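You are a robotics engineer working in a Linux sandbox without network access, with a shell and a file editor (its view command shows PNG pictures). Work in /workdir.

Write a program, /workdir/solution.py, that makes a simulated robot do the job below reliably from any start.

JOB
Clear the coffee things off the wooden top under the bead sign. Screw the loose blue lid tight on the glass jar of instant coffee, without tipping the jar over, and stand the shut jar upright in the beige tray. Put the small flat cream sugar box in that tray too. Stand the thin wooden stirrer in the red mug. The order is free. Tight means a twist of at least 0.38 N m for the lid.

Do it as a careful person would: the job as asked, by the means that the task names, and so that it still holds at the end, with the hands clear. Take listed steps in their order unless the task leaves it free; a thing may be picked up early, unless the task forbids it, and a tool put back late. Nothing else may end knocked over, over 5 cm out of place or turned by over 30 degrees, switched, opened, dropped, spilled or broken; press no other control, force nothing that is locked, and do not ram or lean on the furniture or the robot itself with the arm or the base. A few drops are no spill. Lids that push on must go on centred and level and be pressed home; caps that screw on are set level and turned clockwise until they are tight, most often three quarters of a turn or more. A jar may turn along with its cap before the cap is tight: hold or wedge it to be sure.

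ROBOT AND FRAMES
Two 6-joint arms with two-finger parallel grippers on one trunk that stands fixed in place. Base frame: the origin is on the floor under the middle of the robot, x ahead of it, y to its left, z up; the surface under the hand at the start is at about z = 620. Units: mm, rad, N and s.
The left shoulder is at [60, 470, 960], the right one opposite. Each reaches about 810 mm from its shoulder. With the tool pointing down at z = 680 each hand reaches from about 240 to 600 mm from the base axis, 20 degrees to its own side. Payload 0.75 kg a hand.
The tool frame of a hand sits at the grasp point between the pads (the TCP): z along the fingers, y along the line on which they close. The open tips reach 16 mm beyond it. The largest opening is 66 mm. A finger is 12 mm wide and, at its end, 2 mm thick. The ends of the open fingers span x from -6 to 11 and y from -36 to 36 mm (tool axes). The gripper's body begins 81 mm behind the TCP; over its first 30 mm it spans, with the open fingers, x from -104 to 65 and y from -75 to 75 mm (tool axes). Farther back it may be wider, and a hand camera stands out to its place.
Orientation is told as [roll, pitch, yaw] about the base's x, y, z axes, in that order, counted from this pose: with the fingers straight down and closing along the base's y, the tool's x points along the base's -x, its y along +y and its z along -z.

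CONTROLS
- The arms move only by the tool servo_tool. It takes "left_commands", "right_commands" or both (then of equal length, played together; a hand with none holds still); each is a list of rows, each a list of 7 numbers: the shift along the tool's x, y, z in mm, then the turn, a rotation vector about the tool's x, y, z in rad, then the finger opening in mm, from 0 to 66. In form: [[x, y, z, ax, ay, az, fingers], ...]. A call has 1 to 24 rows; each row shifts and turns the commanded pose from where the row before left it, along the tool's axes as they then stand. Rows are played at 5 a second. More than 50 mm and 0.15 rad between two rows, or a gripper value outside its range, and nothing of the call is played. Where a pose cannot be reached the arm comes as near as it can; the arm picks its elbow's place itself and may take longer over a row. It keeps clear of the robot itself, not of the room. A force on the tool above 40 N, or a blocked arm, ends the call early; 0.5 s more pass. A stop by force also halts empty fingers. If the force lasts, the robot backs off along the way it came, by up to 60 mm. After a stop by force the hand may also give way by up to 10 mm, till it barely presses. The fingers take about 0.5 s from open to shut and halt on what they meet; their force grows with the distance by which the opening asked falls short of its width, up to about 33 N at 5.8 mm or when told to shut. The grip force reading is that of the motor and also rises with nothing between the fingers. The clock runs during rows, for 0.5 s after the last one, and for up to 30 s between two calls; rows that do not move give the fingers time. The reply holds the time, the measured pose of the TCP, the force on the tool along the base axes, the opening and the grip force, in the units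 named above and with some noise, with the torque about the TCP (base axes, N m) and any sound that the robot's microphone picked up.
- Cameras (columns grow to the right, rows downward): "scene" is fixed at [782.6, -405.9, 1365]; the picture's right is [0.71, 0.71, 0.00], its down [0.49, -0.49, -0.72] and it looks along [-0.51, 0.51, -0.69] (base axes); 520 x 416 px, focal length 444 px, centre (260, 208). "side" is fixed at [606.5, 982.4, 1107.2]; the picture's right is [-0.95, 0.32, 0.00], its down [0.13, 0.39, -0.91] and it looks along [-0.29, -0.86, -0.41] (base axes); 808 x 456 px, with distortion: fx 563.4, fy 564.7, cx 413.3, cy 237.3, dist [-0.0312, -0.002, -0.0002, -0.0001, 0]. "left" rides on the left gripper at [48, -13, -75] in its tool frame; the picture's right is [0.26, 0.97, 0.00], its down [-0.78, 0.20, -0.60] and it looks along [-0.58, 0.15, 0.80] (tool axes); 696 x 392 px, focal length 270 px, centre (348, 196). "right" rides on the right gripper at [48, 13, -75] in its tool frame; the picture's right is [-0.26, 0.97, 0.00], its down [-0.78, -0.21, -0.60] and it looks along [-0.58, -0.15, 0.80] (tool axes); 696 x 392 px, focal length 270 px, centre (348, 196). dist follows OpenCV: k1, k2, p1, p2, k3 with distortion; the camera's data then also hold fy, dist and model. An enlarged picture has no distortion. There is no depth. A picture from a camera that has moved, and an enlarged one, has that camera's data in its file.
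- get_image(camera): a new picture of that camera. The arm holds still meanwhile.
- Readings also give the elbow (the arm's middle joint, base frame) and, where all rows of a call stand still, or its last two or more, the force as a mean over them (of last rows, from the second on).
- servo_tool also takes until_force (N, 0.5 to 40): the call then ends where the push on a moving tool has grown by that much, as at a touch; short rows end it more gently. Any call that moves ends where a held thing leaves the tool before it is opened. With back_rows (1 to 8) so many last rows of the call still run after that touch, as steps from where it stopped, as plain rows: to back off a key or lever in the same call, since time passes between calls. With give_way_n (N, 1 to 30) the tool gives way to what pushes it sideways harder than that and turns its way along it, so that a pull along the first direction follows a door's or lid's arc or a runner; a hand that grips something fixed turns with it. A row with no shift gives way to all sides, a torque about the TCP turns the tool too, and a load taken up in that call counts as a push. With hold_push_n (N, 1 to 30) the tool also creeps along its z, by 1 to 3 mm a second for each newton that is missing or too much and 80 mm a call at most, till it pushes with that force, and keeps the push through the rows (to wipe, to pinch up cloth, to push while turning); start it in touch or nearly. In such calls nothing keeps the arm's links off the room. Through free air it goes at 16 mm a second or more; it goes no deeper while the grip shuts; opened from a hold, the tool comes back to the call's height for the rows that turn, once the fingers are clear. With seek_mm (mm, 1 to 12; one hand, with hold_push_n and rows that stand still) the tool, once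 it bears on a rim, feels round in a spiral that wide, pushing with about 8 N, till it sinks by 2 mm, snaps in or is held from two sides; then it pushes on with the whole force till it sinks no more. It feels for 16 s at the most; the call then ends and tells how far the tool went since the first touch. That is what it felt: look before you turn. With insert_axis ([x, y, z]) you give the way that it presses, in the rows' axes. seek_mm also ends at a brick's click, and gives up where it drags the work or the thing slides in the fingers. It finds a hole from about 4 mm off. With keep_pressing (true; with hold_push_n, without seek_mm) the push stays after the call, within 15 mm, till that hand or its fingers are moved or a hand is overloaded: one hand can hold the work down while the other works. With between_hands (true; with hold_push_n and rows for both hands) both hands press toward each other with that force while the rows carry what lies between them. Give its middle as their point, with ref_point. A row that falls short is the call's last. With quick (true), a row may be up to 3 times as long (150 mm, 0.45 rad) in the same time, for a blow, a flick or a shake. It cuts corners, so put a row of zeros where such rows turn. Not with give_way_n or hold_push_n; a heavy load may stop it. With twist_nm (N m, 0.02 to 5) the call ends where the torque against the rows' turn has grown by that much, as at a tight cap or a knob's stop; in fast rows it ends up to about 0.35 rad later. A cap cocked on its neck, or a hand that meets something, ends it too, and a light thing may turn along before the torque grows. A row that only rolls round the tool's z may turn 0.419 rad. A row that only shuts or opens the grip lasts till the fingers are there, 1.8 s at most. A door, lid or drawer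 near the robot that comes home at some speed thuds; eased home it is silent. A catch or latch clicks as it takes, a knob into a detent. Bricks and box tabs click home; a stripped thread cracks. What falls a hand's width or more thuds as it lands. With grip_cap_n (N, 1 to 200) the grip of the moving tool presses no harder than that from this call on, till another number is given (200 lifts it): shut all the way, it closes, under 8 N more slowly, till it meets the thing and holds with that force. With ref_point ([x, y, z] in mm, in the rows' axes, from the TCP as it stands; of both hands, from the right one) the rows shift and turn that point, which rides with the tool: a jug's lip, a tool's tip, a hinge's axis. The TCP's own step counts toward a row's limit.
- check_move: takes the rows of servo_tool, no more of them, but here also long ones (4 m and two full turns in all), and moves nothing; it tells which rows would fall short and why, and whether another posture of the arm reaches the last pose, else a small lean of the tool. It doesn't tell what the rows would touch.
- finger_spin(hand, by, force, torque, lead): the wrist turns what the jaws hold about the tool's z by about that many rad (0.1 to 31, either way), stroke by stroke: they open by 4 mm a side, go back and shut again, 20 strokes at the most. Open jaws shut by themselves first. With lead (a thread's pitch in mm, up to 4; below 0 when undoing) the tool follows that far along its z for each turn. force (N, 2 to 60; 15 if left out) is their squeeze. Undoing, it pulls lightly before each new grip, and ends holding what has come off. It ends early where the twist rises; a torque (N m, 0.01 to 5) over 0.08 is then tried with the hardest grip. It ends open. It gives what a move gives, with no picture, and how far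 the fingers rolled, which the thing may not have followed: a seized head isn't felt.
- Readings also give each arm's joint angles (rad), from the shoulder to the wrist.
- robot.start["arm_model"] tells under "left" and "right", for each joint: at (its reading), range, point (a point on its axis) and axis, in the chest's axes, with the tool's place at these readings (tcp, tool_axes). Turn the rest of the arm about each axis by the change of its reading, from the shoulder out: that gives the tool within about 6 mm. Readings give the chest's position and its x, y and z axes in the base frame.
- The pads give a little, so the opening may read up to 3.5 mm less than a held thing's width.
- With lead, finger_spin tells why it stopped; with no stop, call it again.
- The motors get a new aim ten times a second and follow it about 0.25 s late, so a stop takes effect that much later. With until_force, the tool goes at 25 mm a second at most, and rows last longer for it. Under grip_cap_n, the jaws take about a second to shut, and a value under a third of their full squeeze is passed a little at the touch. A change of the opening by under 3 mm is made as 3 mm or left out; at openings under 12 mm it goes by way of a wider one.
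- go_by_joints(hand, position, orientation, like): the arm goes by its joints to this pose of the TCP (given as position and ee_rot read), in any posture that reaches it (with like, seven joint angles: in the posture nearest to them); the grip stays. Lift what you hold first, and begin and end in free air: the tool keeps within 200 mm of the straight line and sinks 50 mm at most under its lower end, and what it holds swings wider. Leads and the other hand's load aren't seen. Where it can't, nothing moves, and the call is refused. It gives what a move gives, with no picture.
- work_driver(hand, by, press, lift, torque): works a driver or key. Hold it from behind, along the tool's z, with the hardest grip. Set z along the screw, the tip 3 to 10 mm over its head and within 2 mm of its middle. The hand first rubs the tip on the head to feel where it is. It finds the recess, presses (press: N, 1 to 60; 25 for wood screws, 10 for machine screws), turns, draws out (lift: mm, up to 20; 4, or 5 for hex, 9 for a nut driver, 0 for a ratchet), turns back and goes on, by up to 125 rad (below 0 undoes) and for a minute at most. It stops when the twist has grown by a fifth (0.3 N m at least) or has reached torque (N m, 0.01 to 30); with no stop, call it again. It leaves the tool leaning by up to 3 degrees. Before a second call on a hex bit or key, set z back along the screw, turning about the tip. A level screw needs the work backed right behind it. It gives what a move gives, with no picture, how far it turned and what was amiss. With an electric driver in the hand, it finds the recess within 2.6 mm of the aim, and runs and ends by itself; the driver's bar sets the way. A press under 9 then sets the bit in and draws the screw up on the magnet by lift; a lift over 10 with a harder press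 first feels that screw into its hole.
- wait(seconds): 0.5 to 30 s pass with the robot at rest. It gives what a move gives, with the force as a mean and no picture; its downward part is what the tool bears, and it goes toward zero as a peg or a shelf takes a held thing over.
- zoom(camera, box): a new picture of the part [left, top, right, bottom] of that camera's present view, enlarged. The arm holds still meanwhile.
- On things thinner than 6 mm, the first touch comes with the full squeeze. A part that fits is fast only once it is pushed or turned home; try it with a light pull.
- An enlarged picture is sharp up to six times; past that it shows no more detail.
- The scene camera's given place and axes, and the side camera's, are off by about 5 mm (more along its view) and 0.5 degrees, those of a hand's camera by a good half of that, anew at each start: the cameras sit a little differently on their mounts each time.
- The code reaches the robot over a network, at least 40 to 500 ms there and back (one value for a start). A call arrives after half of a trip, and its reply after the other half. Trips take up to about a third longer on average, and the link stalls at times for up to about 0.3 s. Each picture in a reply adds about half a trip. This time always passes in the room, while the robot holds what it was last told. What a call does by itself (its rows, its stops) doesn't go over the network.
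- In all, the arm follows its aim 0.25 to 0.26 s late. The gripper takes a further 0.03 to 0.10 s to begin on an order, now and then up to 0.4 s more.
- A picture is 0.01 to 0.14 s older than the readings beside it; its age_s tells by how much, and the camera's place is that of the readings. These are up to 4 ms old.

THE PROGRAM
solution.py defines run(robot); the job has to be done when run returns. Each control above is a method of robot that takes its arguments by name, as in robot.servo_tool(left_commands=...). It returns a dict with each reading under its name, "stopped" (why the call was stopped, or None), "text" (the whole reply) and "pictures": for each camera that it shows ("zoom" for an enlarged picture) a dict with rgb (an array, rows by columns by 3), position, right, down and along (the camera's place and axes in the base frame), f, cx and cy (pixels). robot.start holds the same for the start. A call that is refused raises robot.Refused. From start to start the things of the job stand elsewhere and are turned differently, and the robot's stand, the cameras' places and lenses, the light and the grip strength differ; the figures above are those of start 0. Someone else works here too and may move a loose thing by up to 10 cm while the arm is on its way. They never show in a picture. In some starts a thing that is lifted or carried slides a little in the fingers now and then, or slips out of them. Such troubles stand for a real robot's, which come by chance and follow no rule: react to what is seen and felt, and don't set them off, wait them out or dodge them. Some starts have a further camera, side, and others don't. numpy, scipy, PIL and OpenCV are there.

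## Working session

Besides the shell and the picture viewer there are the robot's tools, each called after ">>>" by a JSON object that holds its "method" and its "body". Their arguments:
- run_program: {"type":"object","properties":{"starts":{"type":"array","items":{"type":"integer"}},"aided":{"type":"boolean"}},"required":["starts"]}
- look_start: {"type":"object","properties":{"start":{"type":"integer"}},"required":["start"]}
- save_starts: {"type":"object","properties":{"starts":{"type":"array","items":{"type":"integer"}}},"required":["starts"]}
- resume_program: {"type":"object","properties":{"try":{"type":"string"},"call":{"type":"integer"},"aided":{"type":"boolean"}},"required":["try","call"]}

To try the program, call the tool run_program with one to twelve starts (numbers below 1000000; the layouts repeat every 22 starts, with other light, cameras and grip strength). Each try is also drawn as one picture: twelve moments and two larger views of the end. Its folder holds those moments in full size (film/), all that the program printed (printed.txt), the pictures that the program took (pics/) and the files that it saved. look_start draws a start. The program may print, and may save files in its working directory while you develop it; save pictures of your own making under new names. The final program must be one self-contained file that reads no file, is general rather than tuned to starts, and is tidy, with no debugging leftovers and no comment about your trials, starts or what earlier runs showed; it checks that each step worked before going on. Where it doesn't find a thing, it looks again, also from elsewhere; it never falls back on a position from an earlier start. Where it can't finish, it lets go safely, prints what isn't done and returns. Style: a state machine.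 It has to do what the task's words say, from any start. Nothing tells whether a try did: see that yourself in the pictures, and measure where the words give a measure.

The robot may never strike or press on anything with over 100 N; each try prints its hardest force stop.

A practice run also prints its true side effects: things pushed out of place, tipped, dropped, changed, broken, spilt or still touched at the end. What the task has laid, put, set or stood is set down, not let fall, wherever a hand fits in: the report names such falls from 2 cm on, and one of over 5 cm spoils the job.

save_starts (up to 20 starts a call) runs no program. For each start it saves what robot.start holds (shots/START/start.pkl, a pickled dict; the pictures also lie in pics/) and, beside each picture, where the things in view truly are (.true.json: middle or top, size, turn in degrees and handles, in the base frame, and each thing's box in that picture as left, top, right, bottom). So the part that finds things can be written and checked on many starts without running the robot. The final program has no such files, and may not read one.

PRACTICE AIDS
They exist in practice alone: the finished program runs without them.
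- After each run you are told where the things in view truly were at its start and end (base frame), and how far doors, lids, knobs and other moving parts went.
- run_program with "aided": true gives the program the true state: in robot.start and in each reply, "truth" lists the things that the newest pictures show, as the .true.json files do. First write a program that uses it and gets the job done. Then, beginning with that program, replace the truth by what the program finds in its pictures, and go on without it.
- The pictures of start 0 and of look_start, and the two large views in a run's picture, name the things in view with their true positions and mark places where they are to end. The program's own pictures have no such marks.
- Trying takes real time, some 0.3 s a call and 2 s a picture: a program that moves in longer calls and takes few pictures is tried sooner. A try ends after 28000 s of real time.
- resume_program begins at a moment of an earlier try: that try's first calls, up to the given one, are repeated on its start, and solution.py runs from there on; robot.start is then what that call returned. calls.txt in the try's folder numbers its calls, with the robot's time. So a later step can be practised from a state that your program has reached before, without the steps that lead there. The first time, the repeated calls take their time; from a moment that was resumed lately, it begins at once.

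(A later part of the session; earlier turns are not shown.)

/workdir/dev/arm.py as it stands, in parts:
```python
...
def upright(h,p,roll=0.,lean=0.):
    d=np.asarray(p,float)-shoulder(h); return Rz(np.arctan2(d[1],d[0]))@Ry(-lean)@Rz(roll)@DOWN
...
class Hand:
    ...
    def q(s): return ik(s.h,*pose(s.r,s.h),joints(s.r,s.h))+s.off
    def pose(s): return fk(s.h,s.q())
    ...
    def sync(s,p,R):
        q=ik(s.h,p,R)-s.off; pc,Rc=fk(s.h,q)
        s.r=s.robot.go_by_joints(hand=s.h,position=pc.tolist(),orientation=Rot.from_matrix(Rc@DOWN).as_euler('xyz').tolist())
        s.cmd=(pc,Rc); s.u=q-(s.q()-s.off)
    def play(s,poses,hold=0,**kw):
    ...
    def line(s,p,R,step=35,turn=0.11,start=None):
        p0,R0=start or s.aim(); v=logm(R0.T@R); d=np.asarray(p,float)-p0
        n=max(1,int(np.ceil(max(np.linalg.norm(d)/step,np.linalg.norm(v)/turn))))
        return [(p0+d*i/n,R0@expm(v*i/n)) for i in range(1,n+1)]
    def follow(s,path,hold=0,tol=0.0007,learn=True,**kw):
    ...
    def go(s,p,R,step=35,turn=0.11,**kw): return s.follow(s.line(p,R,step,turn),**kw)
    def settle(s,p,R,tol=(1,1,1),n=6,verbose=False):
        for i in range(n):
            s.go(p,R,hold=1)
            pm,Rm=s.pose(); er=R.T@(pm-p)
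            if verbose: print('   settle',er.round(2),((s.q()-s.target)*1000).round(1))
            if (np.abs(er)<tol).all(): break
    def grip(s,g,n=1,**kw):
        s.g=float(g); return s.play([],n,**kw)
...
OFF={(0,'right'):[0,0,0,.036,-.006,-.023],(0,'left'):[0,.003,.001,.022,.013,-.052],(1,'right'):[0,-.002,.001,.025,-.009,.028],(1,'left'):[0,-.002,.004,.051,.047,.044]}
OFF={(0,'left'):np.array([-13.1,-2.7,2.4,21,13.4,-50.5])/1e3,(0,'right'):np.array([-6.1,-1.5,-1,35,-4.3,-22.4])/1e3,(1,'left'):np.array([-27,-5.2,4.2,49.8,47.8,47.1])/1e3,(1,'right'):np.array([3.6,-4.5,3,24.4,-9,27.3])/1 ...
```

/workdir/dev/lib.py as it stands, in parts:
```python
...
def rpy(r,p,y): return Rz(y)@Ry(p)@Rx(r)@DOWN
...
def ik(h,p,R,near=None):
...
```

View /workdir/dev/t.png

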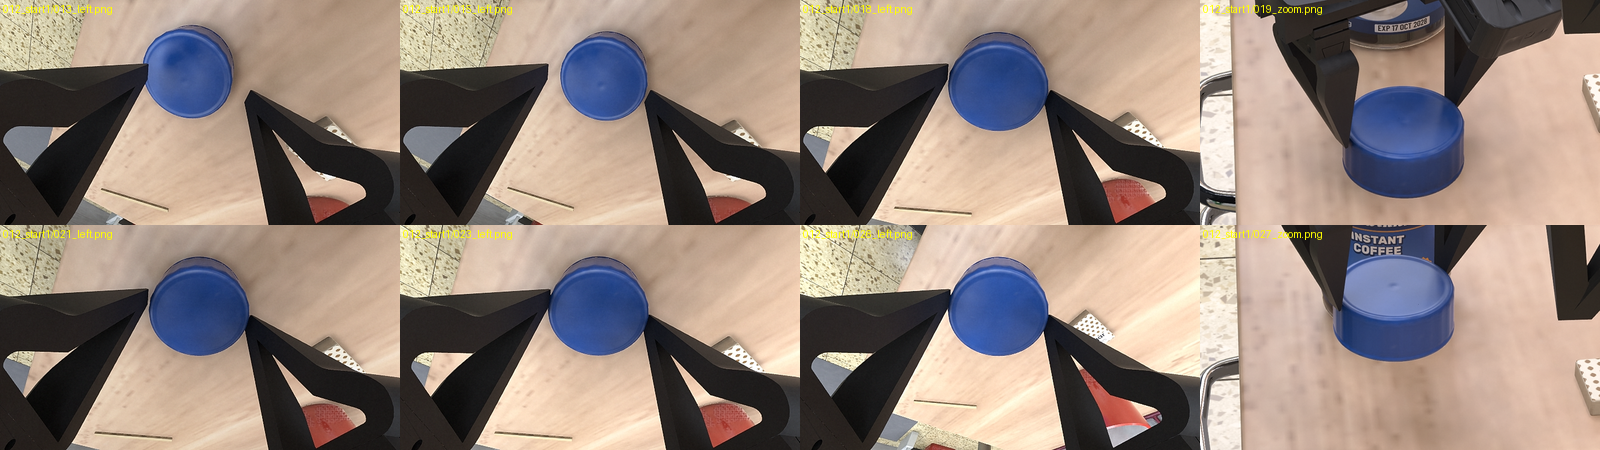

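```bash
cd /workdir; ls; ls dev runs; cat dev/lib.py; cat dev/arm.py
```

```text
dev
pics
runs
shots
solution.py
start0
dev:
__pycache__
arm.py
calib.py
fit.py
fit2.py
last.sh
lib.py
m_scene0.png
m_scene1.png
mont.py
plot.py
sfm.py
t.png
truth.py

runs:
003_start0
004_start0
005_start0
005_start1
006_start1
006_start2
007_start1
008_start1
009_start0
009_start1
009_start17
010_start1
011_start1
011_start4
012_start1
import numpy as np, pickle
from scipy.spatial.transform import Rotation as Rot
def Rx(a): c,s=np.cos(a),np.sin(a); return np.array([[1,0,0],[0,c,-s],[0,s,c]])
def Ry(a): c,s=np.cos(a),np.sin(a); return np.array([[c,0,s],[0,1,0],[-s,0,c]])
def Rz(a): c,s=np.cos(a),np.sin(a); return np.array([[c,-s,0],[s,c,0],[0,0,1]])
def expm(v): return Rot.from_rotvec(v).as_matrix()
def logm(R): return Rot.from_matrix(R).as_rotvec()
DOWN=np.diag([-1.,1,-1])
def rpy(r,p,y): return Rz(y)@Ry(p)@Rx(r)@DOWN
TOOL=np.array([[0,0,1.],[0,1,0],[-1,0,0]])
SIDE={'left':-1,'right':1}
L1=np.hypot(60,300); A1=np.arctan2(60,300); L2=300.; L3=199.7
def shoulder(h): return np.array([60.,-470.*SIDE[h],960.])
def fk(h,q,full=False):
    s=SIDE[h]
    R1=Rz(s*q[0]); R2=R1@Ry(q[1]); e=shoulder(h)+R2@[60,0,300]
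    R3=R2@Ry(q[2]-np.pi/2); w=e+R3@[L2,0,0]
    R4=R3@Rx(s*q[3]); R5=R4@Ry(q[4]); R6=R5@Rx(s*q[5])
    p=w+R6@[L3,0,0]
    if full:
        return p,R6@TOOL,np.array([shoulder(h),shoulder(h),e,w,w,w]),np.array([s*R1[:,2],R2[:,1],R3[:,1],s*R4[:,0],R5[:,1],s*R6[:,0]])
    return p,R6@TOOL
def wrap(a): return (a+np.pi)%(2*np.pi)-np.pi
def ik(h,p,R,near=None):
    s=SIDE[h]; w=np.asarray(p)-L3*R[:,2]-shoulder(h)
    psi=np.arctan2(w[1],w[0]); r=np.hypot(w[0],w[1]); d=np.hypot(r,w[2])
    c=(d*d-L1*L1-L2*L2)/(2*L1*L2)
    if abs(c)>1: return None
    b=np.arccos(c); a=np.arctan2(r,w[2])-np.arctan2(L2*np.sin(b),L1+L2*c)
    q2=a-A1; q3=b+A1
    M=(Rz(psi)@Ry(q2+q3-np.pi/2)).T@R@TOOL.T
    q5=np.arccos(np.clip(M[0,0],-1,1)); q4=np.arctan2(M[1,0],-M[2,0]); q6=np.arctan2(M[0,1],M[0,2])
    A=np.array([s*psi,q2,q3,s*q4,q5,s*q6]); B=np.array([s*psi,q2,q3,wrap(s*q4+np.pi),-q5,wrap(s*q6+np.pi)])
    ref=0 if near is None else near[3]
    return A if abs(A[3]-ref)<=abs(B[3]-ref) else B
def joints(r,h): return np.delete(np.array(r[h+'_joint angles'],float),2)
def pose(r,h): return np.array(r[h+'_position'],float), rpy(*r[h+'_ee_rot'])
class Arm:
    def __init__(s,robot,h):
        s.robot=robot; s.h=h; s.r=robot.start; s.p,s.R=pose(s.r,h); s.g=66.
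    def rows(s,p,R,step=40,turn=0.13,n=None):
        v=logm(s.R.T@R); d=np.asarray(p,float)-s.p
        n=n or max(1,int(np.ceil(max(np.linalg.norm(d)/step,np.linalg.norm(v)/turn))))
        out=[]
        for i in range(n):
            Ri=s.R@expm(v*i/n)
            out.append([*(Ri.T@d/n),*(v/n),s.g])
        return [[float(x) for x in r] for r in out]
    def go(s,p,R,step=40,turn=0.13,hold=0,**kw):
        rows=s.rows(p,R,step,turn)+[[0,0,0,0,0,0,s.g]]*hold
        s.p,s.R=np.array(p,float),R
        for i in range(0,len(rows),24):
            s.r=s.robot.servo_tool(**{s.h+'_commands':rows[i:i+24]},**kw)
            if s.r['stopped']:
                print('STOP',s.h,s.r['stopped']); s.p,s.R=pose(s.r,s.h); break
        return s.r
    def grip(s,g,n=1,**kw):
        s.g=float(g); s.r=s.robot.servo_tool(**{s.h+'_commands':[[0,0,0,0,0,0,s.g]]*n},**kw); return s.r
from lib import *
np.set_printoptions(precision=3,suppress=True,linewidth=200)
def upright(h,p,roll=0.,lean=0.):
    d=np.asarray(p,float)-shoulder(h); return Rz(np.arctan2(d[1],d[0]))@Ry(-lean)@Rz(roll)@DOWN
def tf(R): return np.degrees(np.arccos(-R[2,2])).round(2)
class Hand:
    def __init__(s,robot,h,off):
        s.robot=robot; s.h=h; s.off=np.array(off,float); s.r=robot.start; s.g=66.
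        s.cmd=pose(s.r,h); s.u=np.zeros(6); s.bias=np.zeros((2,6))
    def q(s): return ik(s.h,*pose(s.r,s.h),joints(s.r,s.h))+s.off
    def pose(s): return fk(s.h,s.q())
    def show(s,tag=''):
        p,R=s.pose(); h=s.h; r=s.r
        print(tag,h,'t',r['time_s'],p.round(1),'z',R[:,2].round(3),'q6 %.2f'%s.q()[5],'F',r[h+'_force'],'T',r[h+'_ft_torque'],'w',r[h+'_grip_width'],r[h+'_grip_force'],r['stopped'] or '',[l for l in r['text'].split('\n') if not l.startswith(('time','left','right','chest'))])
    def band(s,q):
        p,R,P,A=fk(s.h,q,True); reach=np.hypot(*(P[3]-P[0])[:2])
        return np.array([[-.0025,.002+(reach-330)*2e-5,-.003,-.002,-.004,-.003],[.0025,.033+(reach-330)*5e-5,.011,.002,.005,.003]])+s.bias
    def sync(s,p,R):
        q=ik(s.h,p,R)-s.off; pc,Rc=fk(s.h,q)
        s.r=s.robot.go_by_joints(hand=s.h,position=pc.tolist(),orientation=Rot.from_matrix(Rc@DOWN).as_euler('xyz').tolist())
        s.cmd=(pc,Rc); s.u=q-(s.q()-s.off)
    def play(s,poses,hold=0,**kw):
        rows=[]
        for p,R in poses:
            d=p-s.cmd[0]; v=logm(s.cmd[1].T@R); n=max(1,int(np.ceil(max(np.linalg.norm(d)/49,np.linalg.norm(v)/.148))))
            for i in range(n): rows.append([*map(float,(s.cmd[1]@expm(v*i/n)).T@d/n),*map(float,v/n),s.g])
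            s.cmd=(p,R)
        rows+=[[0,0,0,0,0,0,s.g]]*hold
        for i in range(0,len(rows),24):
            s.r=s.robot.servo_tool(**{s.h+'_commands':rows[i:i+24]},**kw)
            if s.r['stopped']:
                s.cmd=pose(s.r,s.h); s.u[:]=0; break
        return s.r
    def aim(s): return fk(s.h,ik(s.h,*s.cmd,joints(s.r,s.h))-s.u+s.off)
    def line(s,p,R,step=35,turn=0.11,start=None):
        p0,R0=start or s.aim(); v=logm(R0.T@R); d=np.asarray(p,float)-p0
        n=max(1,int(np.ceil(max(np.linalg.norm(d)/step,np.linalg.norm(v)/turn))))
        return [(p0+d*i/n,R0@expm(v*i/n)) for i in range(1,n+1)]
    def follow(s,path,hold=0,tol=0.0007,learn=True,**kw):
        q=s.q(); out=[]; s.dir=np.zeros(6)
        for p,R in path:
            qn=ik(s.h,p,R,q); b=s.band(qn); e=qn-q
            s.u=np.where(e>tol,-b[0],np.where(e<-tol,-b[1],s.u)); s.dir=np.where(np.abs(e)>tol,np.sign(e),s.dir); q=np.where(np.abs(e)>tol,qn,q)
            out.append(fk(s.h,qn-s.off+s.u))
        s.target=qn
        s.play(out,hold,**kw)
        if learn and not s.r['stopped']:
            e=s.q()-s.target
            for k,sg in enumerate([1,-1]): s.bias[k]+=np.where(s.dir==sg,np.clip(e,-.01,.01)*.5,0)
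        return s.r
    def go(s,p,R,step=35,turn=0.11,**kw): return s.follow(s.line(p,R,step,turn),**kw)
    def settle(s,p,R,tol=(1,1,1),n=6,verbose=False):
        for i in range(n):
            s.go(p,R,hold=1)
            pm,Rm=s.pose(); er=R.T@(pm-p)
            if verbose: print('   settle',er.round(2),((s.q()-s.target)*1000).round(1))
            if (np.abs(er)<tol).all(): break
    def grip(s,g,n=1,**kw):
        s.g=float(g); return s.play([],n,**kw)
def proj(p,X):
    d=np.array(X)-p['position']
    return p['cx']+p['f']*d@p['right']/(d@p['along']), p['cy']+p['f']*d@p['down']/(d@p['along'])
def peek(robot,X,w=60,cams=('scene','side')):
    for cam in cams:
        p=robot.start['pictures'].get(cam) or robot.get_image(camera=cam)['pictures'][cam]; u,v=proj(p,X); k=w*p['f']/np.linalg.norm(X-p['position'])
        H,W=p['rgb'].shape[:2]
        r=robot.zoom(camera=cam,box=[int(max(0,u-k)),int(max(0,v-k)),int(min(W,u+k)),int(min(H,v+k))])
    return r
def things(r): return {t['name']:t for t in r.get('truth',[]) if 'centre' in t}
OFF={(0,'right'):[0,0,0,.036,-.006,-.023],(0,'left'):[0,.003,.001,.022,.013,-.052],(1,'right'):[0,-.002,.001,.025,-.009,.028],(1,'left'):[0,-.002,.004,.051,.047,.044]}
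OFF={(0,'left'):np.array([-13.1,-2.7,2.4,21,13.4,-50.5])/1e3,(0,'right'):np.array([-6.1,-1.5,-1,35,-4.3,-22.4])/1e3,(1,'left'):np.array([-27,-5.2,4.2,49.8,47.8,47.1])/1e3,(1,'right'):np.array([3.6,-4.5,3,24.4,-9,27.3])/1e3}
```

```bash
cd /workdir; cat solution.py; cat dev/calib.py; cat dev/last.sh; cat dev/mont.py
```

```text
import sys; sys.path.insert(0,'/workdir/dev')
from arm import *
def hooked(c,R,side,tilt,gap,depth):
    """pose with the finger on `side` (+-y) `gap` outside the lid wall and `depth` under the top c"""
    Rt=R@Rx(side*tilt); tip=c+R@[0,side*(32.5+gap),depth]
    return tip-Rt@[0,side*33.5,16],Rt
def run(robot):
    L=Hand(robot,'left',OFF[1,'left']); Rr=Hand(robot,'right',OFF[1,'right'])
    Rr.sync(np.array([330,-330,950.]),rpy(0,0,0))
    lid=np.array([310,-40,646.]); h=L; R=upright(h.h,lid)
    h.sync(lid+[0,0,230],R); h.show()
    h.go(*hooked(lid,R,1,.2,8,-25)); h.show()
    h.settle(*hooked(lid,R,1,.2,8,-5),tol=(1.5,1,1.5),verbose=True); h.show()
    h.settle(*hooked(lid,R,1,.2,8,9),tol=(1.5,1,1.5),verbose=True); h.show()
    robot.get_image(camera=h.h)
    h.go(*hooked(lid,R,1,.2,-4,9),step=3); h.show('push')
    robot.get_image(camera=h.h)
    h.follow([hooked(lid,R,1,.2*(1-t),-4-2*t,9+3*t) for t in np.linspace(.1,1,10)],learn=False); h.show('level')
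    robot.get_image(camera=h.h); peek(robot,lid,cams=['side'])
    h.go(*hooked(lid,R,1,0,-6,21),step=3,learn=False); h.show('down')
    robot.get_image(camera=h.h)
    h.grip(0); h.show('shut')
    robot.get_image(camera=h.h)
    h.go(h.pose()[0]+[0,0,50],R,step=15); h.show('lift')
    robot.get_image(camera=h.h); print(things(peek(robot,lid+[0,0,40],cams=['side']))['lid'])
from lib import *
import cv2, time
from scipy.optimize import least_squares
np.set_printoptions(precision=3,suppress=True,linewidth=200)
def camR(c):
    R=np.array([c['right'],c['down'],c['along']]).T; u,_,v=np.linalg.svd(R); return u@v
def mount0(start,h):
    p,R=pose(start,h); c=start['pictures'][h]
    return np.array([48,13*SIDE[h],-75.]),R.T@camR(c)
def finger_mask(pics):
    v=np.percentile([cv2.GaussianBlur(p['rgb'].max(2),(0,0),1.5) for p in pics],70,axis=0)
    return v<80
def feats(p,mask):
    g=cv2.cvtColor(p['rgb'],cv2.COLOR_RGB2GRAY)
    k,d=cv2.SIFT_create(1500,contrastThreshold=0.004,enable_precise_upscale=True).detectAndCompute(g,mask)
    d=np.sqrt(d/d.sum(1,keepdims=True))
    uv=(np.array([x.pt for x in k])+0.5-[p['cx'],p['cy']])/p['f']; r=np.c_[uv,np.ones(len(uv))]
    return r/np.linalg.norm(r,axis=1)[:,None],d
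def best(S,ratio):
    i=np.arange(len(S)); b=S.argmax(1); s1=S[i,b]; back=S.argmax(0); S[i,b]=0; s2=S.max(1)
    ok=(1-s1<ratio**2*(1-s2))&(back[b]==i)&(s1>0.9)
    return i[ok],b[ok]
def calibrate(start,views,verbose=True,plane=True):
    hs=['left','right']; M={h:mount0(start,h) for h in hs}
    masks={h:cv2.erode((~finger_mask([p for g,p in views if g==h])).astype(np.uint8),np.ones((11,11))) for h in hs}
    Q=[]; F=[]
    for h,p in views:
        R=camR(p)@M[h][1].T; Q.append(ik(h,p['position']-R@M[h][0],R)); F.append(feats(p,masks[h]))
    sig=np.r_[np.tile([.025,.008,.008,.04,.04,.04,3,3,3,.005,.005,.005],2),3]
    def cams(x):
        C=[];Rs=[]
        for (h,_),q in zip(views,Q):
            y=x[12*hs.index(h):]; p,R=fk(h,q+y[:6]); C.append(p+R@(M[h][0]+y[6:9])); Rs.append(R@expm(y[9:12])@M[h][1])
        return np.array(C),np.array(Rs)
    def match(x,gate,ratio):
        C,R=cams(x); out=[]
        for i in range(len(views)):
            for j in range(i):
                a=F[i][0]@R[i].T; b=F[j][0]@R[j].T; t=C[j]-C[i]; t/=np.linalg.norm(t)
                n=np.cross(t,a); n/=np.linalg.norm(n,axis=1)[:,None]
                S=F[i][1]@F[j][1].T
                S*=(np.abs(n.astype(np.float32)@b.T.astype(np.float32))<gate)
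                S*=((a@t)[:,None]>(b@t)[None]-gate)
                u,v=best(S,ratio)
                out.append(np.c_[np.full(len(u),i),np.full(len(u),j),F[i][0][u],F[j][0][v]])
        m=np.vstack(out); return m[:,0].astype(int),m[:,1].astype(int),m[:,2:5],m[:,5:]
    level=[620.]
    def errs(x,m):
        C,R=cams(x); i,j,a,b=m; a=np.einsum('nij,nj->ni',R[i],a); b=np.einsum('nij,nj->ni',R[j],b); t=C[j]-C[i]
        na,nb=np.cross(t,a),np.cross(t,b); la,lb=np.linalg.norm(na,axis=1),np.linalg.norm(nb,axis=1)
        e=(na*b).sum(1)/np.hypot(la,lb)
        z=level[0]; X=C[i]+a*((z-C[i,2])/np.minimum(a[:,2],-.05))[:,None]; Y=C[j]+b*((z-C[j,2])/np.minimum(b[:,2],-.05))[:,None]
        X=(X+Y)/2; da=X-C[i]; db=X-C[j]; da/=np.linalg.norm(da,axis=1)[:,None]; db/=np.linalg.norm(db,axis=1)[:,None]
        g=(np.arccos((da*db).sum(1))-np.arccos((a*b).sum(1)))/2**.5
        return e*270,g*270
    def solve(x,m,scales,flat):
        for sc in scales:
            level[0]=0.; g0=errs(x,m)[1]; level[0]=620.; g1=errs(x,m)[1]; level[0]=np.where(np.abs(g0)<np.abs(g1),0.,620.)
            e,g=errs(x,m); we=1/(1+(e/sc)**2); wg=we/(1+(g/sc)**2)*flat
            f=lambda x:np.concatenate([r*w for r,w in zip(errs(x,m),(we,wg))])/max(.5,sc/2)
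            r=f(x); J=np.array([(f(x+d)-r)/1e-3 for d in np.diag(sig*1e-3)]).T
            Hs=J.T@J+np.eye(25); x=x-sig*np.linalg.solve(Hs,J.T@r+x/sig)
        return x,np.sqrt(np.diag(np.linalg.inv(Hs)))*sig
    x=np.zeros(25); t=time.process_time()
    m=match(x,.25,.75); x,sd=solve(x,m,[20,15,10,7,5,4,3,2,2,1.5,1,1],0)
    e,g=errs(x,m)
    if verbose: print('first',len(e),(np.abs(e)<1).sum(),time.process_time()-t)
    level[0]=620.
    m=match(x,.012,.8); x,sd=solve(x,m,[2,1.5,1,1,.7,.7,.5,.5,.5,.5],plane)
    e,g=errs(x,m); ok=np.abs(e)<.7; hand=np.array([hs.index(h) for h,_ in views])
    if verbose:
        print('second',len(e),np.bincount(hand[m[0][ok]]+hand[m[1][ok]]),np.bincount((hand[m[0]]+hand[m[1]])[ok&(np.abs(g)<.7)]),np.median(np.abs(e[ok])),time.process_time()-t)
        for k in range(2): print(hs[k],x[12*k:12*k+6]*1e3,x[12*k+6:12*k+9],x[12*k+9:12*k+12]*1e3,'sd',sd[12*k:12*k+6]*1e3,sd[12*k+6:12*k+9])
        print('table',x[24],sd[24])
    calibrate.m=[a[ok] for a in m]
    return x,cams(x),M
if __name__=='__main__':
    for run in sys.argv[1:] if (sys:=__import__('sys')) else []:
        D=pickle.load(open(f'{run}/log.pkl','rb')); V=[(l['h'],l['pic']) for l in D['log']]
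        print(run); calibrate(D['start'],V)
#!/bin/bash
# last.sh cols width : montage of the newest run's own pictures
cd /workdir; R=$(ls -dt runs/* | head -1); python3 dev/mont.py dev/t.png $1 $2 $(ls $R/pics/*.png | grep -v /000_ | tail -n ${3:-99})
import sys,glob
from PIL import Image, ImageDraw
# usage: mont.py out cols width files...
out,cols,w=sys.argv[1],int(sys.argv[2]),int(sys.argv[3]); fs=sys.argv[4:]
ims=[Image.open(f).convert('RGB') for f in fs]; ims=[i.resize((w,int(i.height*w/i.width)),Image.LANCZOS) for i in ims]
rows=[ims[i:i+cols] for i in range(0,len(ims),cols)]
M=Image.new('RGB',(w*cols,sum(max(i.height for i in r) for r in rows))); y=0; k=0
for r in rows:
    for j,i in enumerate(r):
        ImageDraw.Draw(i).text((3,3),'/'.join(fs[k].split('/')[-3::2]),fill=(255,255,0)); M.paste(i,(j*w,y)); k+=1
    y+=max(i.height for i in r)
M.save(out)
```

View /workdir/start0/pics/000_scene.png

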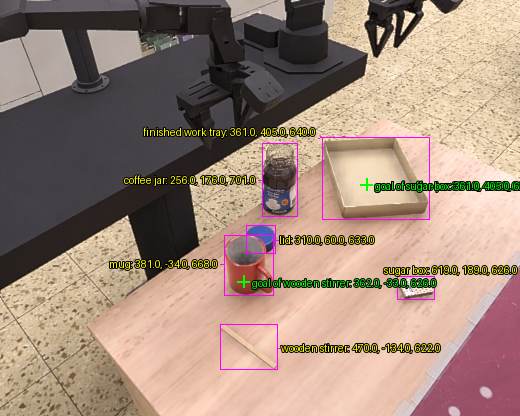

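```bash
cd /workdir; cat runs/012_start1/printed.txt; cat runs/012_start1/calls.txt; ./dev/last.sh 3 520; cat shots/1/pics/*left.true.json | head -80
```

```text
 left t 3.5 [309.5 -36.3 868. ] z [-0.011  0.019 -1.   ] q6 0.00 F [-12.1, 27.0, -2.2] T [-0.4, -0.08, 0.03] w 65.9 0.1  []
 left t 5.2 [319.5 -32.6 692.7] z [-0.178 -0.078 -0.981] q6 -0.18 F [-12.3, 20.4, 7.3] T [0.38, 0.13, -0.07] w 65.9 0.0  []
   settle [0.88 0.86 0.3 ] [-0.7 -2.8  7.3 -2.2 -4.1  0.8]
 left t 6.4 [320.1 -34.1 672.9] z [-0.177 -0.086 -0.981] q6 -0.19 F [-13.3, 21.6, 8.4] T [0.43, 0.13, -0.13] w 65.9 0.2  []
   settle [  0.62  -1.85 -13.54] [ -0.8 -38.5  30.9  -3.4   7.8   3.5]
   settle [ -2.2   -2.07 -12.79] [ -1.2 -37.8  32.5   3.3  -9.2  -3.7]
   settle [ -0.9   -0.93 -11.34] [ -1.1 -38.7  39.7  -2.2 -14.5  -3.5]
   settle [  1.1   -1.85 -10.46] [ -0.7 -37.9  41.2   1.1  -7.4  -0.9]
   settle [ 1.54 -1.77 -9.98] [ -1.1 -37.6  42.6   2.1  -7.8  -1.8]
   settle [ 3.09 -1.59 -8.83] [ -1.3 -38.5  48.9   2.7  -9.4  -0.6]
 left t 13.1 [318.6 -32.4 668.3] z [-0.18  -0.088 -0.98 ] q6 -0.19 F [5.5, -10.8, 1.1] T [0.37, 0.12, -0.15] w 65.9 0.0  []
push left t 15.1 [307.6 -36.1 672.7] z [-0.177 -0.091 -0.98 ] q6 -0.16 F [13.4, -23.8, -11.0] T [0.37, 0.15, -0.13] w 65.9 0.0  []
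level left t 18.3 [302.6 -39.5 657.3] z [-0.003 -0.011 -1.   ] q6 0.01 F [-3.1, 10.7, 4.9] T [0.3, 0.26, 0.02] w 65.9 0.1  []
down left t 19.9 [302.7 -40.3 657.5] z [ 0.003 -0.013 -1.   ] q6 0.02 F [-7.6, 18.7, 8.0] T [0.0, 0.12, 0.0] w 65.9 0.0  []
shut left t 22.0 [302.8 -40.7 657.6] z [ 0.005 -0.012 -1.   ] q6 0.02 F [-8.5, 19.9, 7.3] T [-0.35, -0.03, -0.01] w 63.5 32.6  []
lift left t 24.0 [298.7 -32.1 729.9] z [-0.003  0.009 -1.   ] q6 0.01 F [10.7, -23.1, -9.3] T [-0.38, -0.18, 0.01] w 63.5 32.7  []
{'name': 'lid', 'centre': [303.0, -33.0, 705.0], 'size': [66.0, 65.0, 26.0], 'yaw': -92.0, 'tilt': 1, 'foot_top_z': [692.0, 719.0]}
1 1.7 s go_by_joints
2 3.5 s go_by_joints
3 5.2 s servo_tool
4 6.4 s servo_tool
5 7.3 s servo_tool
6 8.4 s servo_tool
7 9.6 s servo_tool
8 10.7 s servo_tool
9 11.9 s servo_tool
10 13.1 s servo_tool
11 13.3 s get_image
12 15.1 s servo_tool
13 15.4 s get_image
14 18.3 s servo_tool
15 18.5 s get_image
16 18.8 s zoom
17 19.9 s servo_tool
18 20.1 s get_image
19 22.0 s servo_tool
20 22.2 s get_image
21 24.0 s servo_tool
22 24.3 s get_image
23 24.6 s zoom
{"time_s": 0.0, "things": [{"name": "coffee jar", "centre": [311.0, 96.0, 701.0], "size": [80.0, 80.0, 163.0], "yaw": -14.0, "tilt": 0, "foot_top_z": [620.0, 783.0], "box": [213, 0, 297, 24]}, {"name": "wooden stirrer", "centre": [384.0, -304.0, 622.0], "size": [130.0, 10.0, 4.0], "yaw": -149.0, "tilt": 0, "foot_top_z": [620.0, 624.0]}, {"name": "staff mug0", "top": [543.0, -69.0, 626.0], "size": [51.0, 51.0], "yaw": 9.0}, {"name": "finished work tray", "top": [365.0, 383.0, 622.0], "size": [244.0, 184.0], "yaw": -51.0}, {"name": "sugar box", "centre": [445.0, -9.0, 626.0], "size": [40.0, 60.0, 12.0], "yaw": 93.0, "tilt": 0, "foot_top_z": [620.0, 632.0], "box": [169, 40, 200, 89]}, {"name": "lid",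 "centre": [310.0, -40.0, 633.0], "size": [66.0, 65.0, 26.0], "yaw": -90.0, "tilt": 0, "foot_top_z": [620.0, 646.0]}, {"name": "mug", "centre": [561.0, -66.0, 668.0], "size": [117.0, 78.0, 95.0], "yaw": 9.0, "tilt": 0, "foot_top_z": [620.0, 715.0], "handles": [[612.0, -58.0, 674.0]], "box": [75, 90, 170, 120]}, {"name": "finished work tray", "centre": [365.0, 383.0, 640.0], "size": [260.0, 200.0, 40.0], "yaw": -51.0, "tilt": 0, "foot_top_z": [620.0, 660.0], "box": [343, 0, 530, 179]}]}
```

View /workdir/dev/t.png

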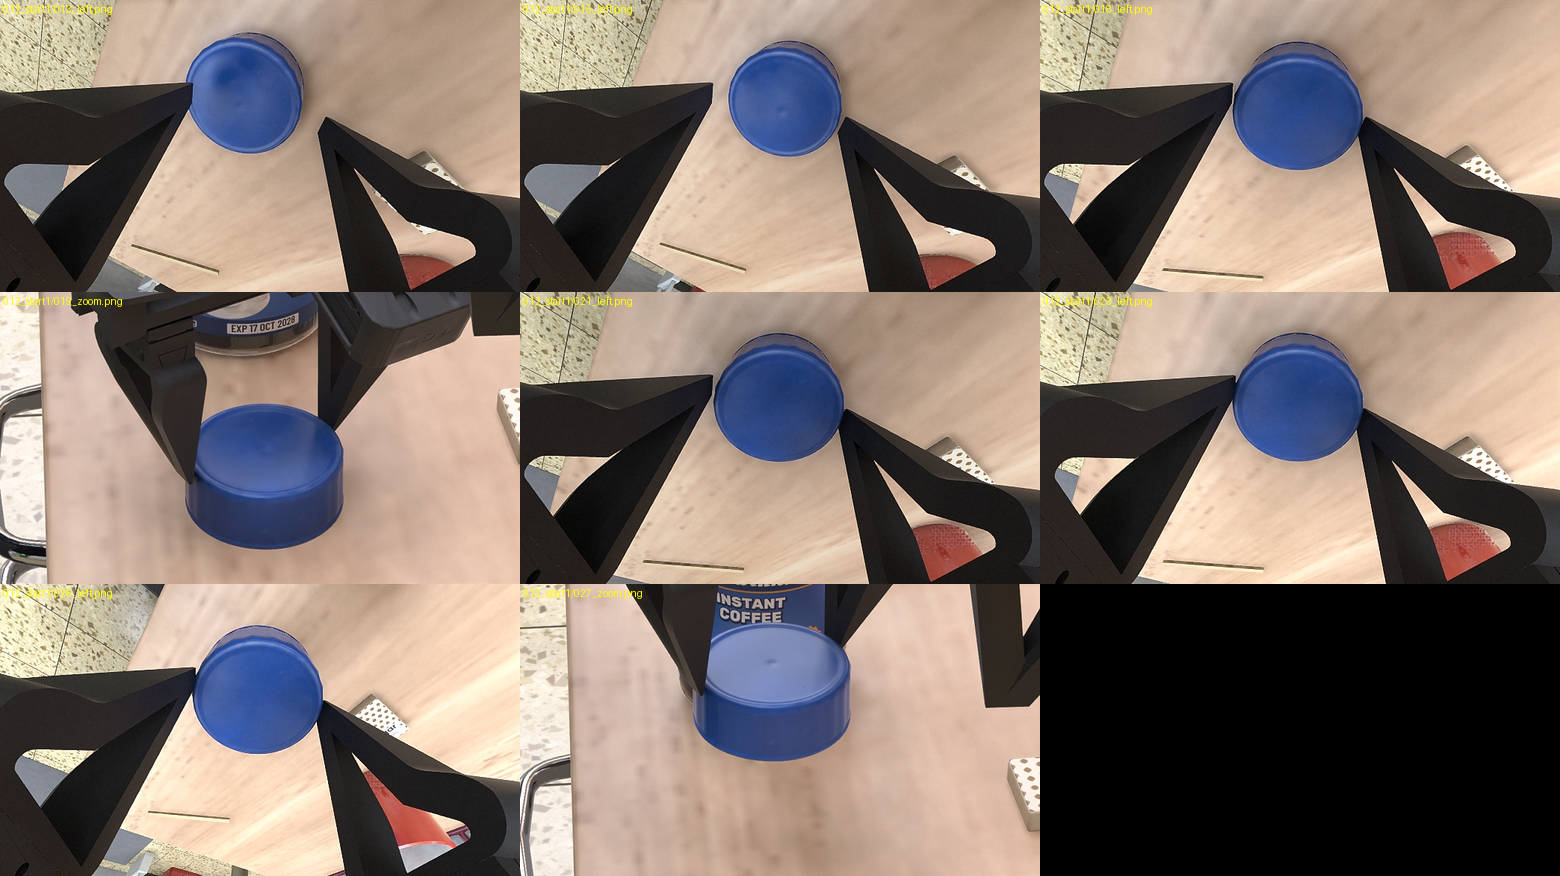

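```bash
cd /workdir; cat > solution.py <<'EOF'
import sys; sys.path.insert(0,'/workdir/dev')
from arm import *
def run(robot):
    L=Hand(robot,'left',OFF[1,'left']); Rr=Hand(robot,'right',OFF[1,'right'])
    Rr.sync(np.array([330,-330,950.]),rpy(0,0,0))
    h=L
    for P in ([450,170,636.],[390,0,636.]):
        P=np.array(P); R=upright(h.h,P)
        h.sync(P+[0,0,260],R); h.grip(0)
        h.go(P+[0,0,25],R); h.settle(P+[0,0,8],R)
        for k in range(12):
            h.play([(h.cmd[0]-[0,0,4],h.cmd[1])],hold=0)
            qc=ik(h.h,*h.cmd); p=h.pose()[0]
            print(k,p.round(1),'cmdz %.1f'%h.cmd[0][2],((h.q()-h.off-qc)*1e3).round(1),h.r['left_force'],h.r['left_ft_torque'],h.r['stopped'])
            if h.r['stopped']: break
        h.go(P+[0,0,260],R,start=None) if 0 else h.follow(h.line(P+[0,0,260],R,start=h.pose()))
EOF
```

```text
(no output)
```

>>> {"method": "run_program", "body": {"starts": [1], "aided": true}}

```text
start 1: the program ran to its end; ended at 49 s after 40 calls; force stops 1, the hardest at 40 N; side effects: none; picture: runs/013_start1/film.png
truly, at the start (base frame, mm): coffee jar middle [311.0, 96.0, 701.0], turned -14.0 degrees; wooden stirrer middle [384.0, -304.0, 622.0], turned -149.0 degrees; staff mug0 top [543.0, -69.0, 626.0], turned 9.0 degrees; finished work tray top [365.0, 383.0, 622.0], turned -51.0 degrees; sugar box middle [445.0, -9.0, 626.0], turned 93.0 degrees; lid middle [310.0, -40.0, 633.0], turned -90.0 degrees; mug middle [561.0, -66.0, 668.0], turned 9.0 degrees; finished work tray middle [365.0, 383.0, 640.0], turned -51.0 degrees
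truly, at the end (base frame, mm): coffee jar middle [311.0, 96.0, 701.0], turned -14.0 degrees; wooden stirrer middle [384.0, -304.0, 622.0], turned -149.0 degrees; staff mug0 top [543.0, -69.0, 626.0], turned 9.0 degrees; finished work tray top [365.0, 383.0, 622.0], turned -51.0 degrees; sugar box middle [503.0, 53.0, 626.0], turned 91.0 degrees; lid middle [310.0, -40.0, 633.0], turned -90.0 degrees; mug middle [561.0, -66.0, 668.0], turned 9.0 degrees; capsule machine crank middle [580.0, -630.0, 901.0], turned to 0.0 degrees (shut 0.0, open 1110.0); letter R bead middle [787.0, 28.0, 859.0], turned -98.0 degrees; letter R bead middle [786.0, -6.0, 859.0], turned -62.0 degrees; letter S bead middle [786.0, -69.0, 859.0], turned -98.0 degrees; letter S bead middle [786.0, -103.0, 859.0], turned -62.0 degrees; round bead middle [787.0, 133.0, 860.0], turned -71.0 degrees; letter L bead middle [787.0, 28.0, 786.0], turned -98.0 degrees; letter L bead middle [786.0, -6.0, 786.0], turned -62.0 degrees; top plan chest drawer middle [509.0, 80.0, 532.0], slid to 0.0 (shut 0.0, open 613.0)
truly, parts that move: capsule machine crank turns from 0 (shut) to 1110 (open) degrees: 0 at the start, 0 to 0 on the way, 0 at the end; top plan chest drawer slides from 0 (shut) to 613 (open) mm: 0 at the start, 0 to 0 on the way, 0 at the end; second plan chest drawer slides from 0 (shut) to 613 (open) mm: -0 at the start, -0 to -0 on the way, -0 at the end; third plan chest drawer slides from 0 (shut) to 613 (open) mm: 0 at the start, 0 to 0 on the way, 0 at the end
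9 14.4 -3.2 -1.6 -0.2] [-7.1, 6.0, -1.9] [-0.04, -0.08, -0.03] None
1 [453.9 166.3 646.4] cmdz 659.0 [-0.  21.7 11.9 -2.1  2.4  2.4] [-9.1, 6.9, 2.6] [0.11, 0.03, -0.05] None
2 [455.4 165.4 647.2] cmdz 655.0 [-0.6 12.4 11.2 -1.2  9.3  0.9] [-10.2, 8.9, 6.7] [0.32, 0.3, -0.01] None
3 [456.7 164.4 645.6] cmdz 651.0 [-0.8  7.1 12.4 -0.5  6.5  0.3] [-12.5, 9.9, 8.8] [0.33, 0.31, -0.02] None
4 [457.  164.2 642.3] cmdz 647.0 [-0.7  6.1 11.4 -0.4  8.4  0.2] [-11.9, 9.5, 9.1] [0.28, 0.26, -0.03] None
5 [456.9 163.9 637.7] cmdz 643.0 [-0.   7.7 10.4 -0.5  6.7  1. ] [-12.6, 9.8, 8.9] [0.25, 0.24, 0.0] None
6 [457.2 164.  636.8] cmdz 639.0 [-0.6  0.1 13.9 -0.1 10.9  0.1] [-17.5, 14.9, 17.2] [-0.01, 0.01, 0.0] None
7 [457.4 163.8 636.6] cmdz 635.0 [-0.6 -8.9 17.2  0.2 17.6 -0.5] [-23.7, 18.5, 25.7] [-0.01, 0.07, -0.01] None
8 [455.5 160.6 637. ] cmdz 635.8 [0. 0. 0. 0. 0. 0.] [1.1, -3.3, 0.4] [-0.09, 0.03, 0.07] stopped in row 1 (left hand): the force on the tool passed its limit at 40 N (the readings are from after the stop); the commanded pose is now the measured one
0 [385.1   7.2 665.8] cmdz 638.3 [  -2.7 -126.6  173.2   -7.2  -32.4    3.3] [-3.8, 7.9, 4.2] [0.33, 0.17, -0.02] None
1 [385.1   7.1 665.7] cmdz 634.3 [  -2.6 -138.8  184.7   -7.2  -31.7    3.3] [-4.6, 7.9, 5.2] [0.29, 0.18, -0.01] None
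2 [385.5   6.4 663.6] cmdz 630.3 [  -2.7 -151.1  204.    -6.8  -47.7    0.8] [5.3, -8.0, 1.3] [0.38, 0.21, -0.01] None
3 [385.4   6.9 662. ] cmdz 626.3 [  -2.9 -163.1  220.7   -6.9  -52.5    0.9] [6.3, -8.3, 1.0] [0.35, 0.2, 0.0] None
4 [384.4   8.2 659. ] cmdz 622.3 [  -2.7 -178.8  250.9   -7.3  -68.9    3.1] [6.8, -9.4, 0.1] [0.34, 0.18, -0.04] None
5 [383.8   9.1 657.3] cmdz 618.3 [  -2.6 -192.   270.7   -7.6  -73.5    3.5] [8.0, -9.8, -0.2] [0.33, 0.19, -0.01] None
6 [384.    8.6 656.8] cmdz 614.3 [  -2.6 -207.8  291.7   -7.5  -83.7    2.9] [2.9, -5.0, 2.7] [0.36, 0.23, -0.03] None
7 [383.6   8.8 656.5] cmdz 610.3 [  -2.1 -223.6  311.4   -7.7  -86.6    4.6] [2.7, -4.1, 1.7] [0.33, 0.21, 0.0] None
8 [383.   10.  652.6] cmdz 606.3 [  -2.3 -238.6  343.7   -8.1 -106.8    5.5] [6.5, -10.4, 0.2] [0.36, 0.22, 0.01] None
9 [382.6  10.3 651.7] cmdz 602.3 [  -2.7 -253.9  364.5   -5.8 -110.4    2. ] [5.6, -8.0, 0.7] [0.35, 0.21, -0.02] None
10 [380.8  13.1 646.2] cmdz 598.3 [  -2.1 -273.7  413.3   -9.2 -141.4    5.9] [7.9, -12.3, -1.9] [0.27, 0.24, 0.04] None
11 [380.4  13.8 644.8] cmdz 594.3 [  -2.1 -292.3  443.3   -9.5 -151.7    6.5] [-2.5, 4.7, 2.0] [-0.01, 0.1, 0.04] None
```

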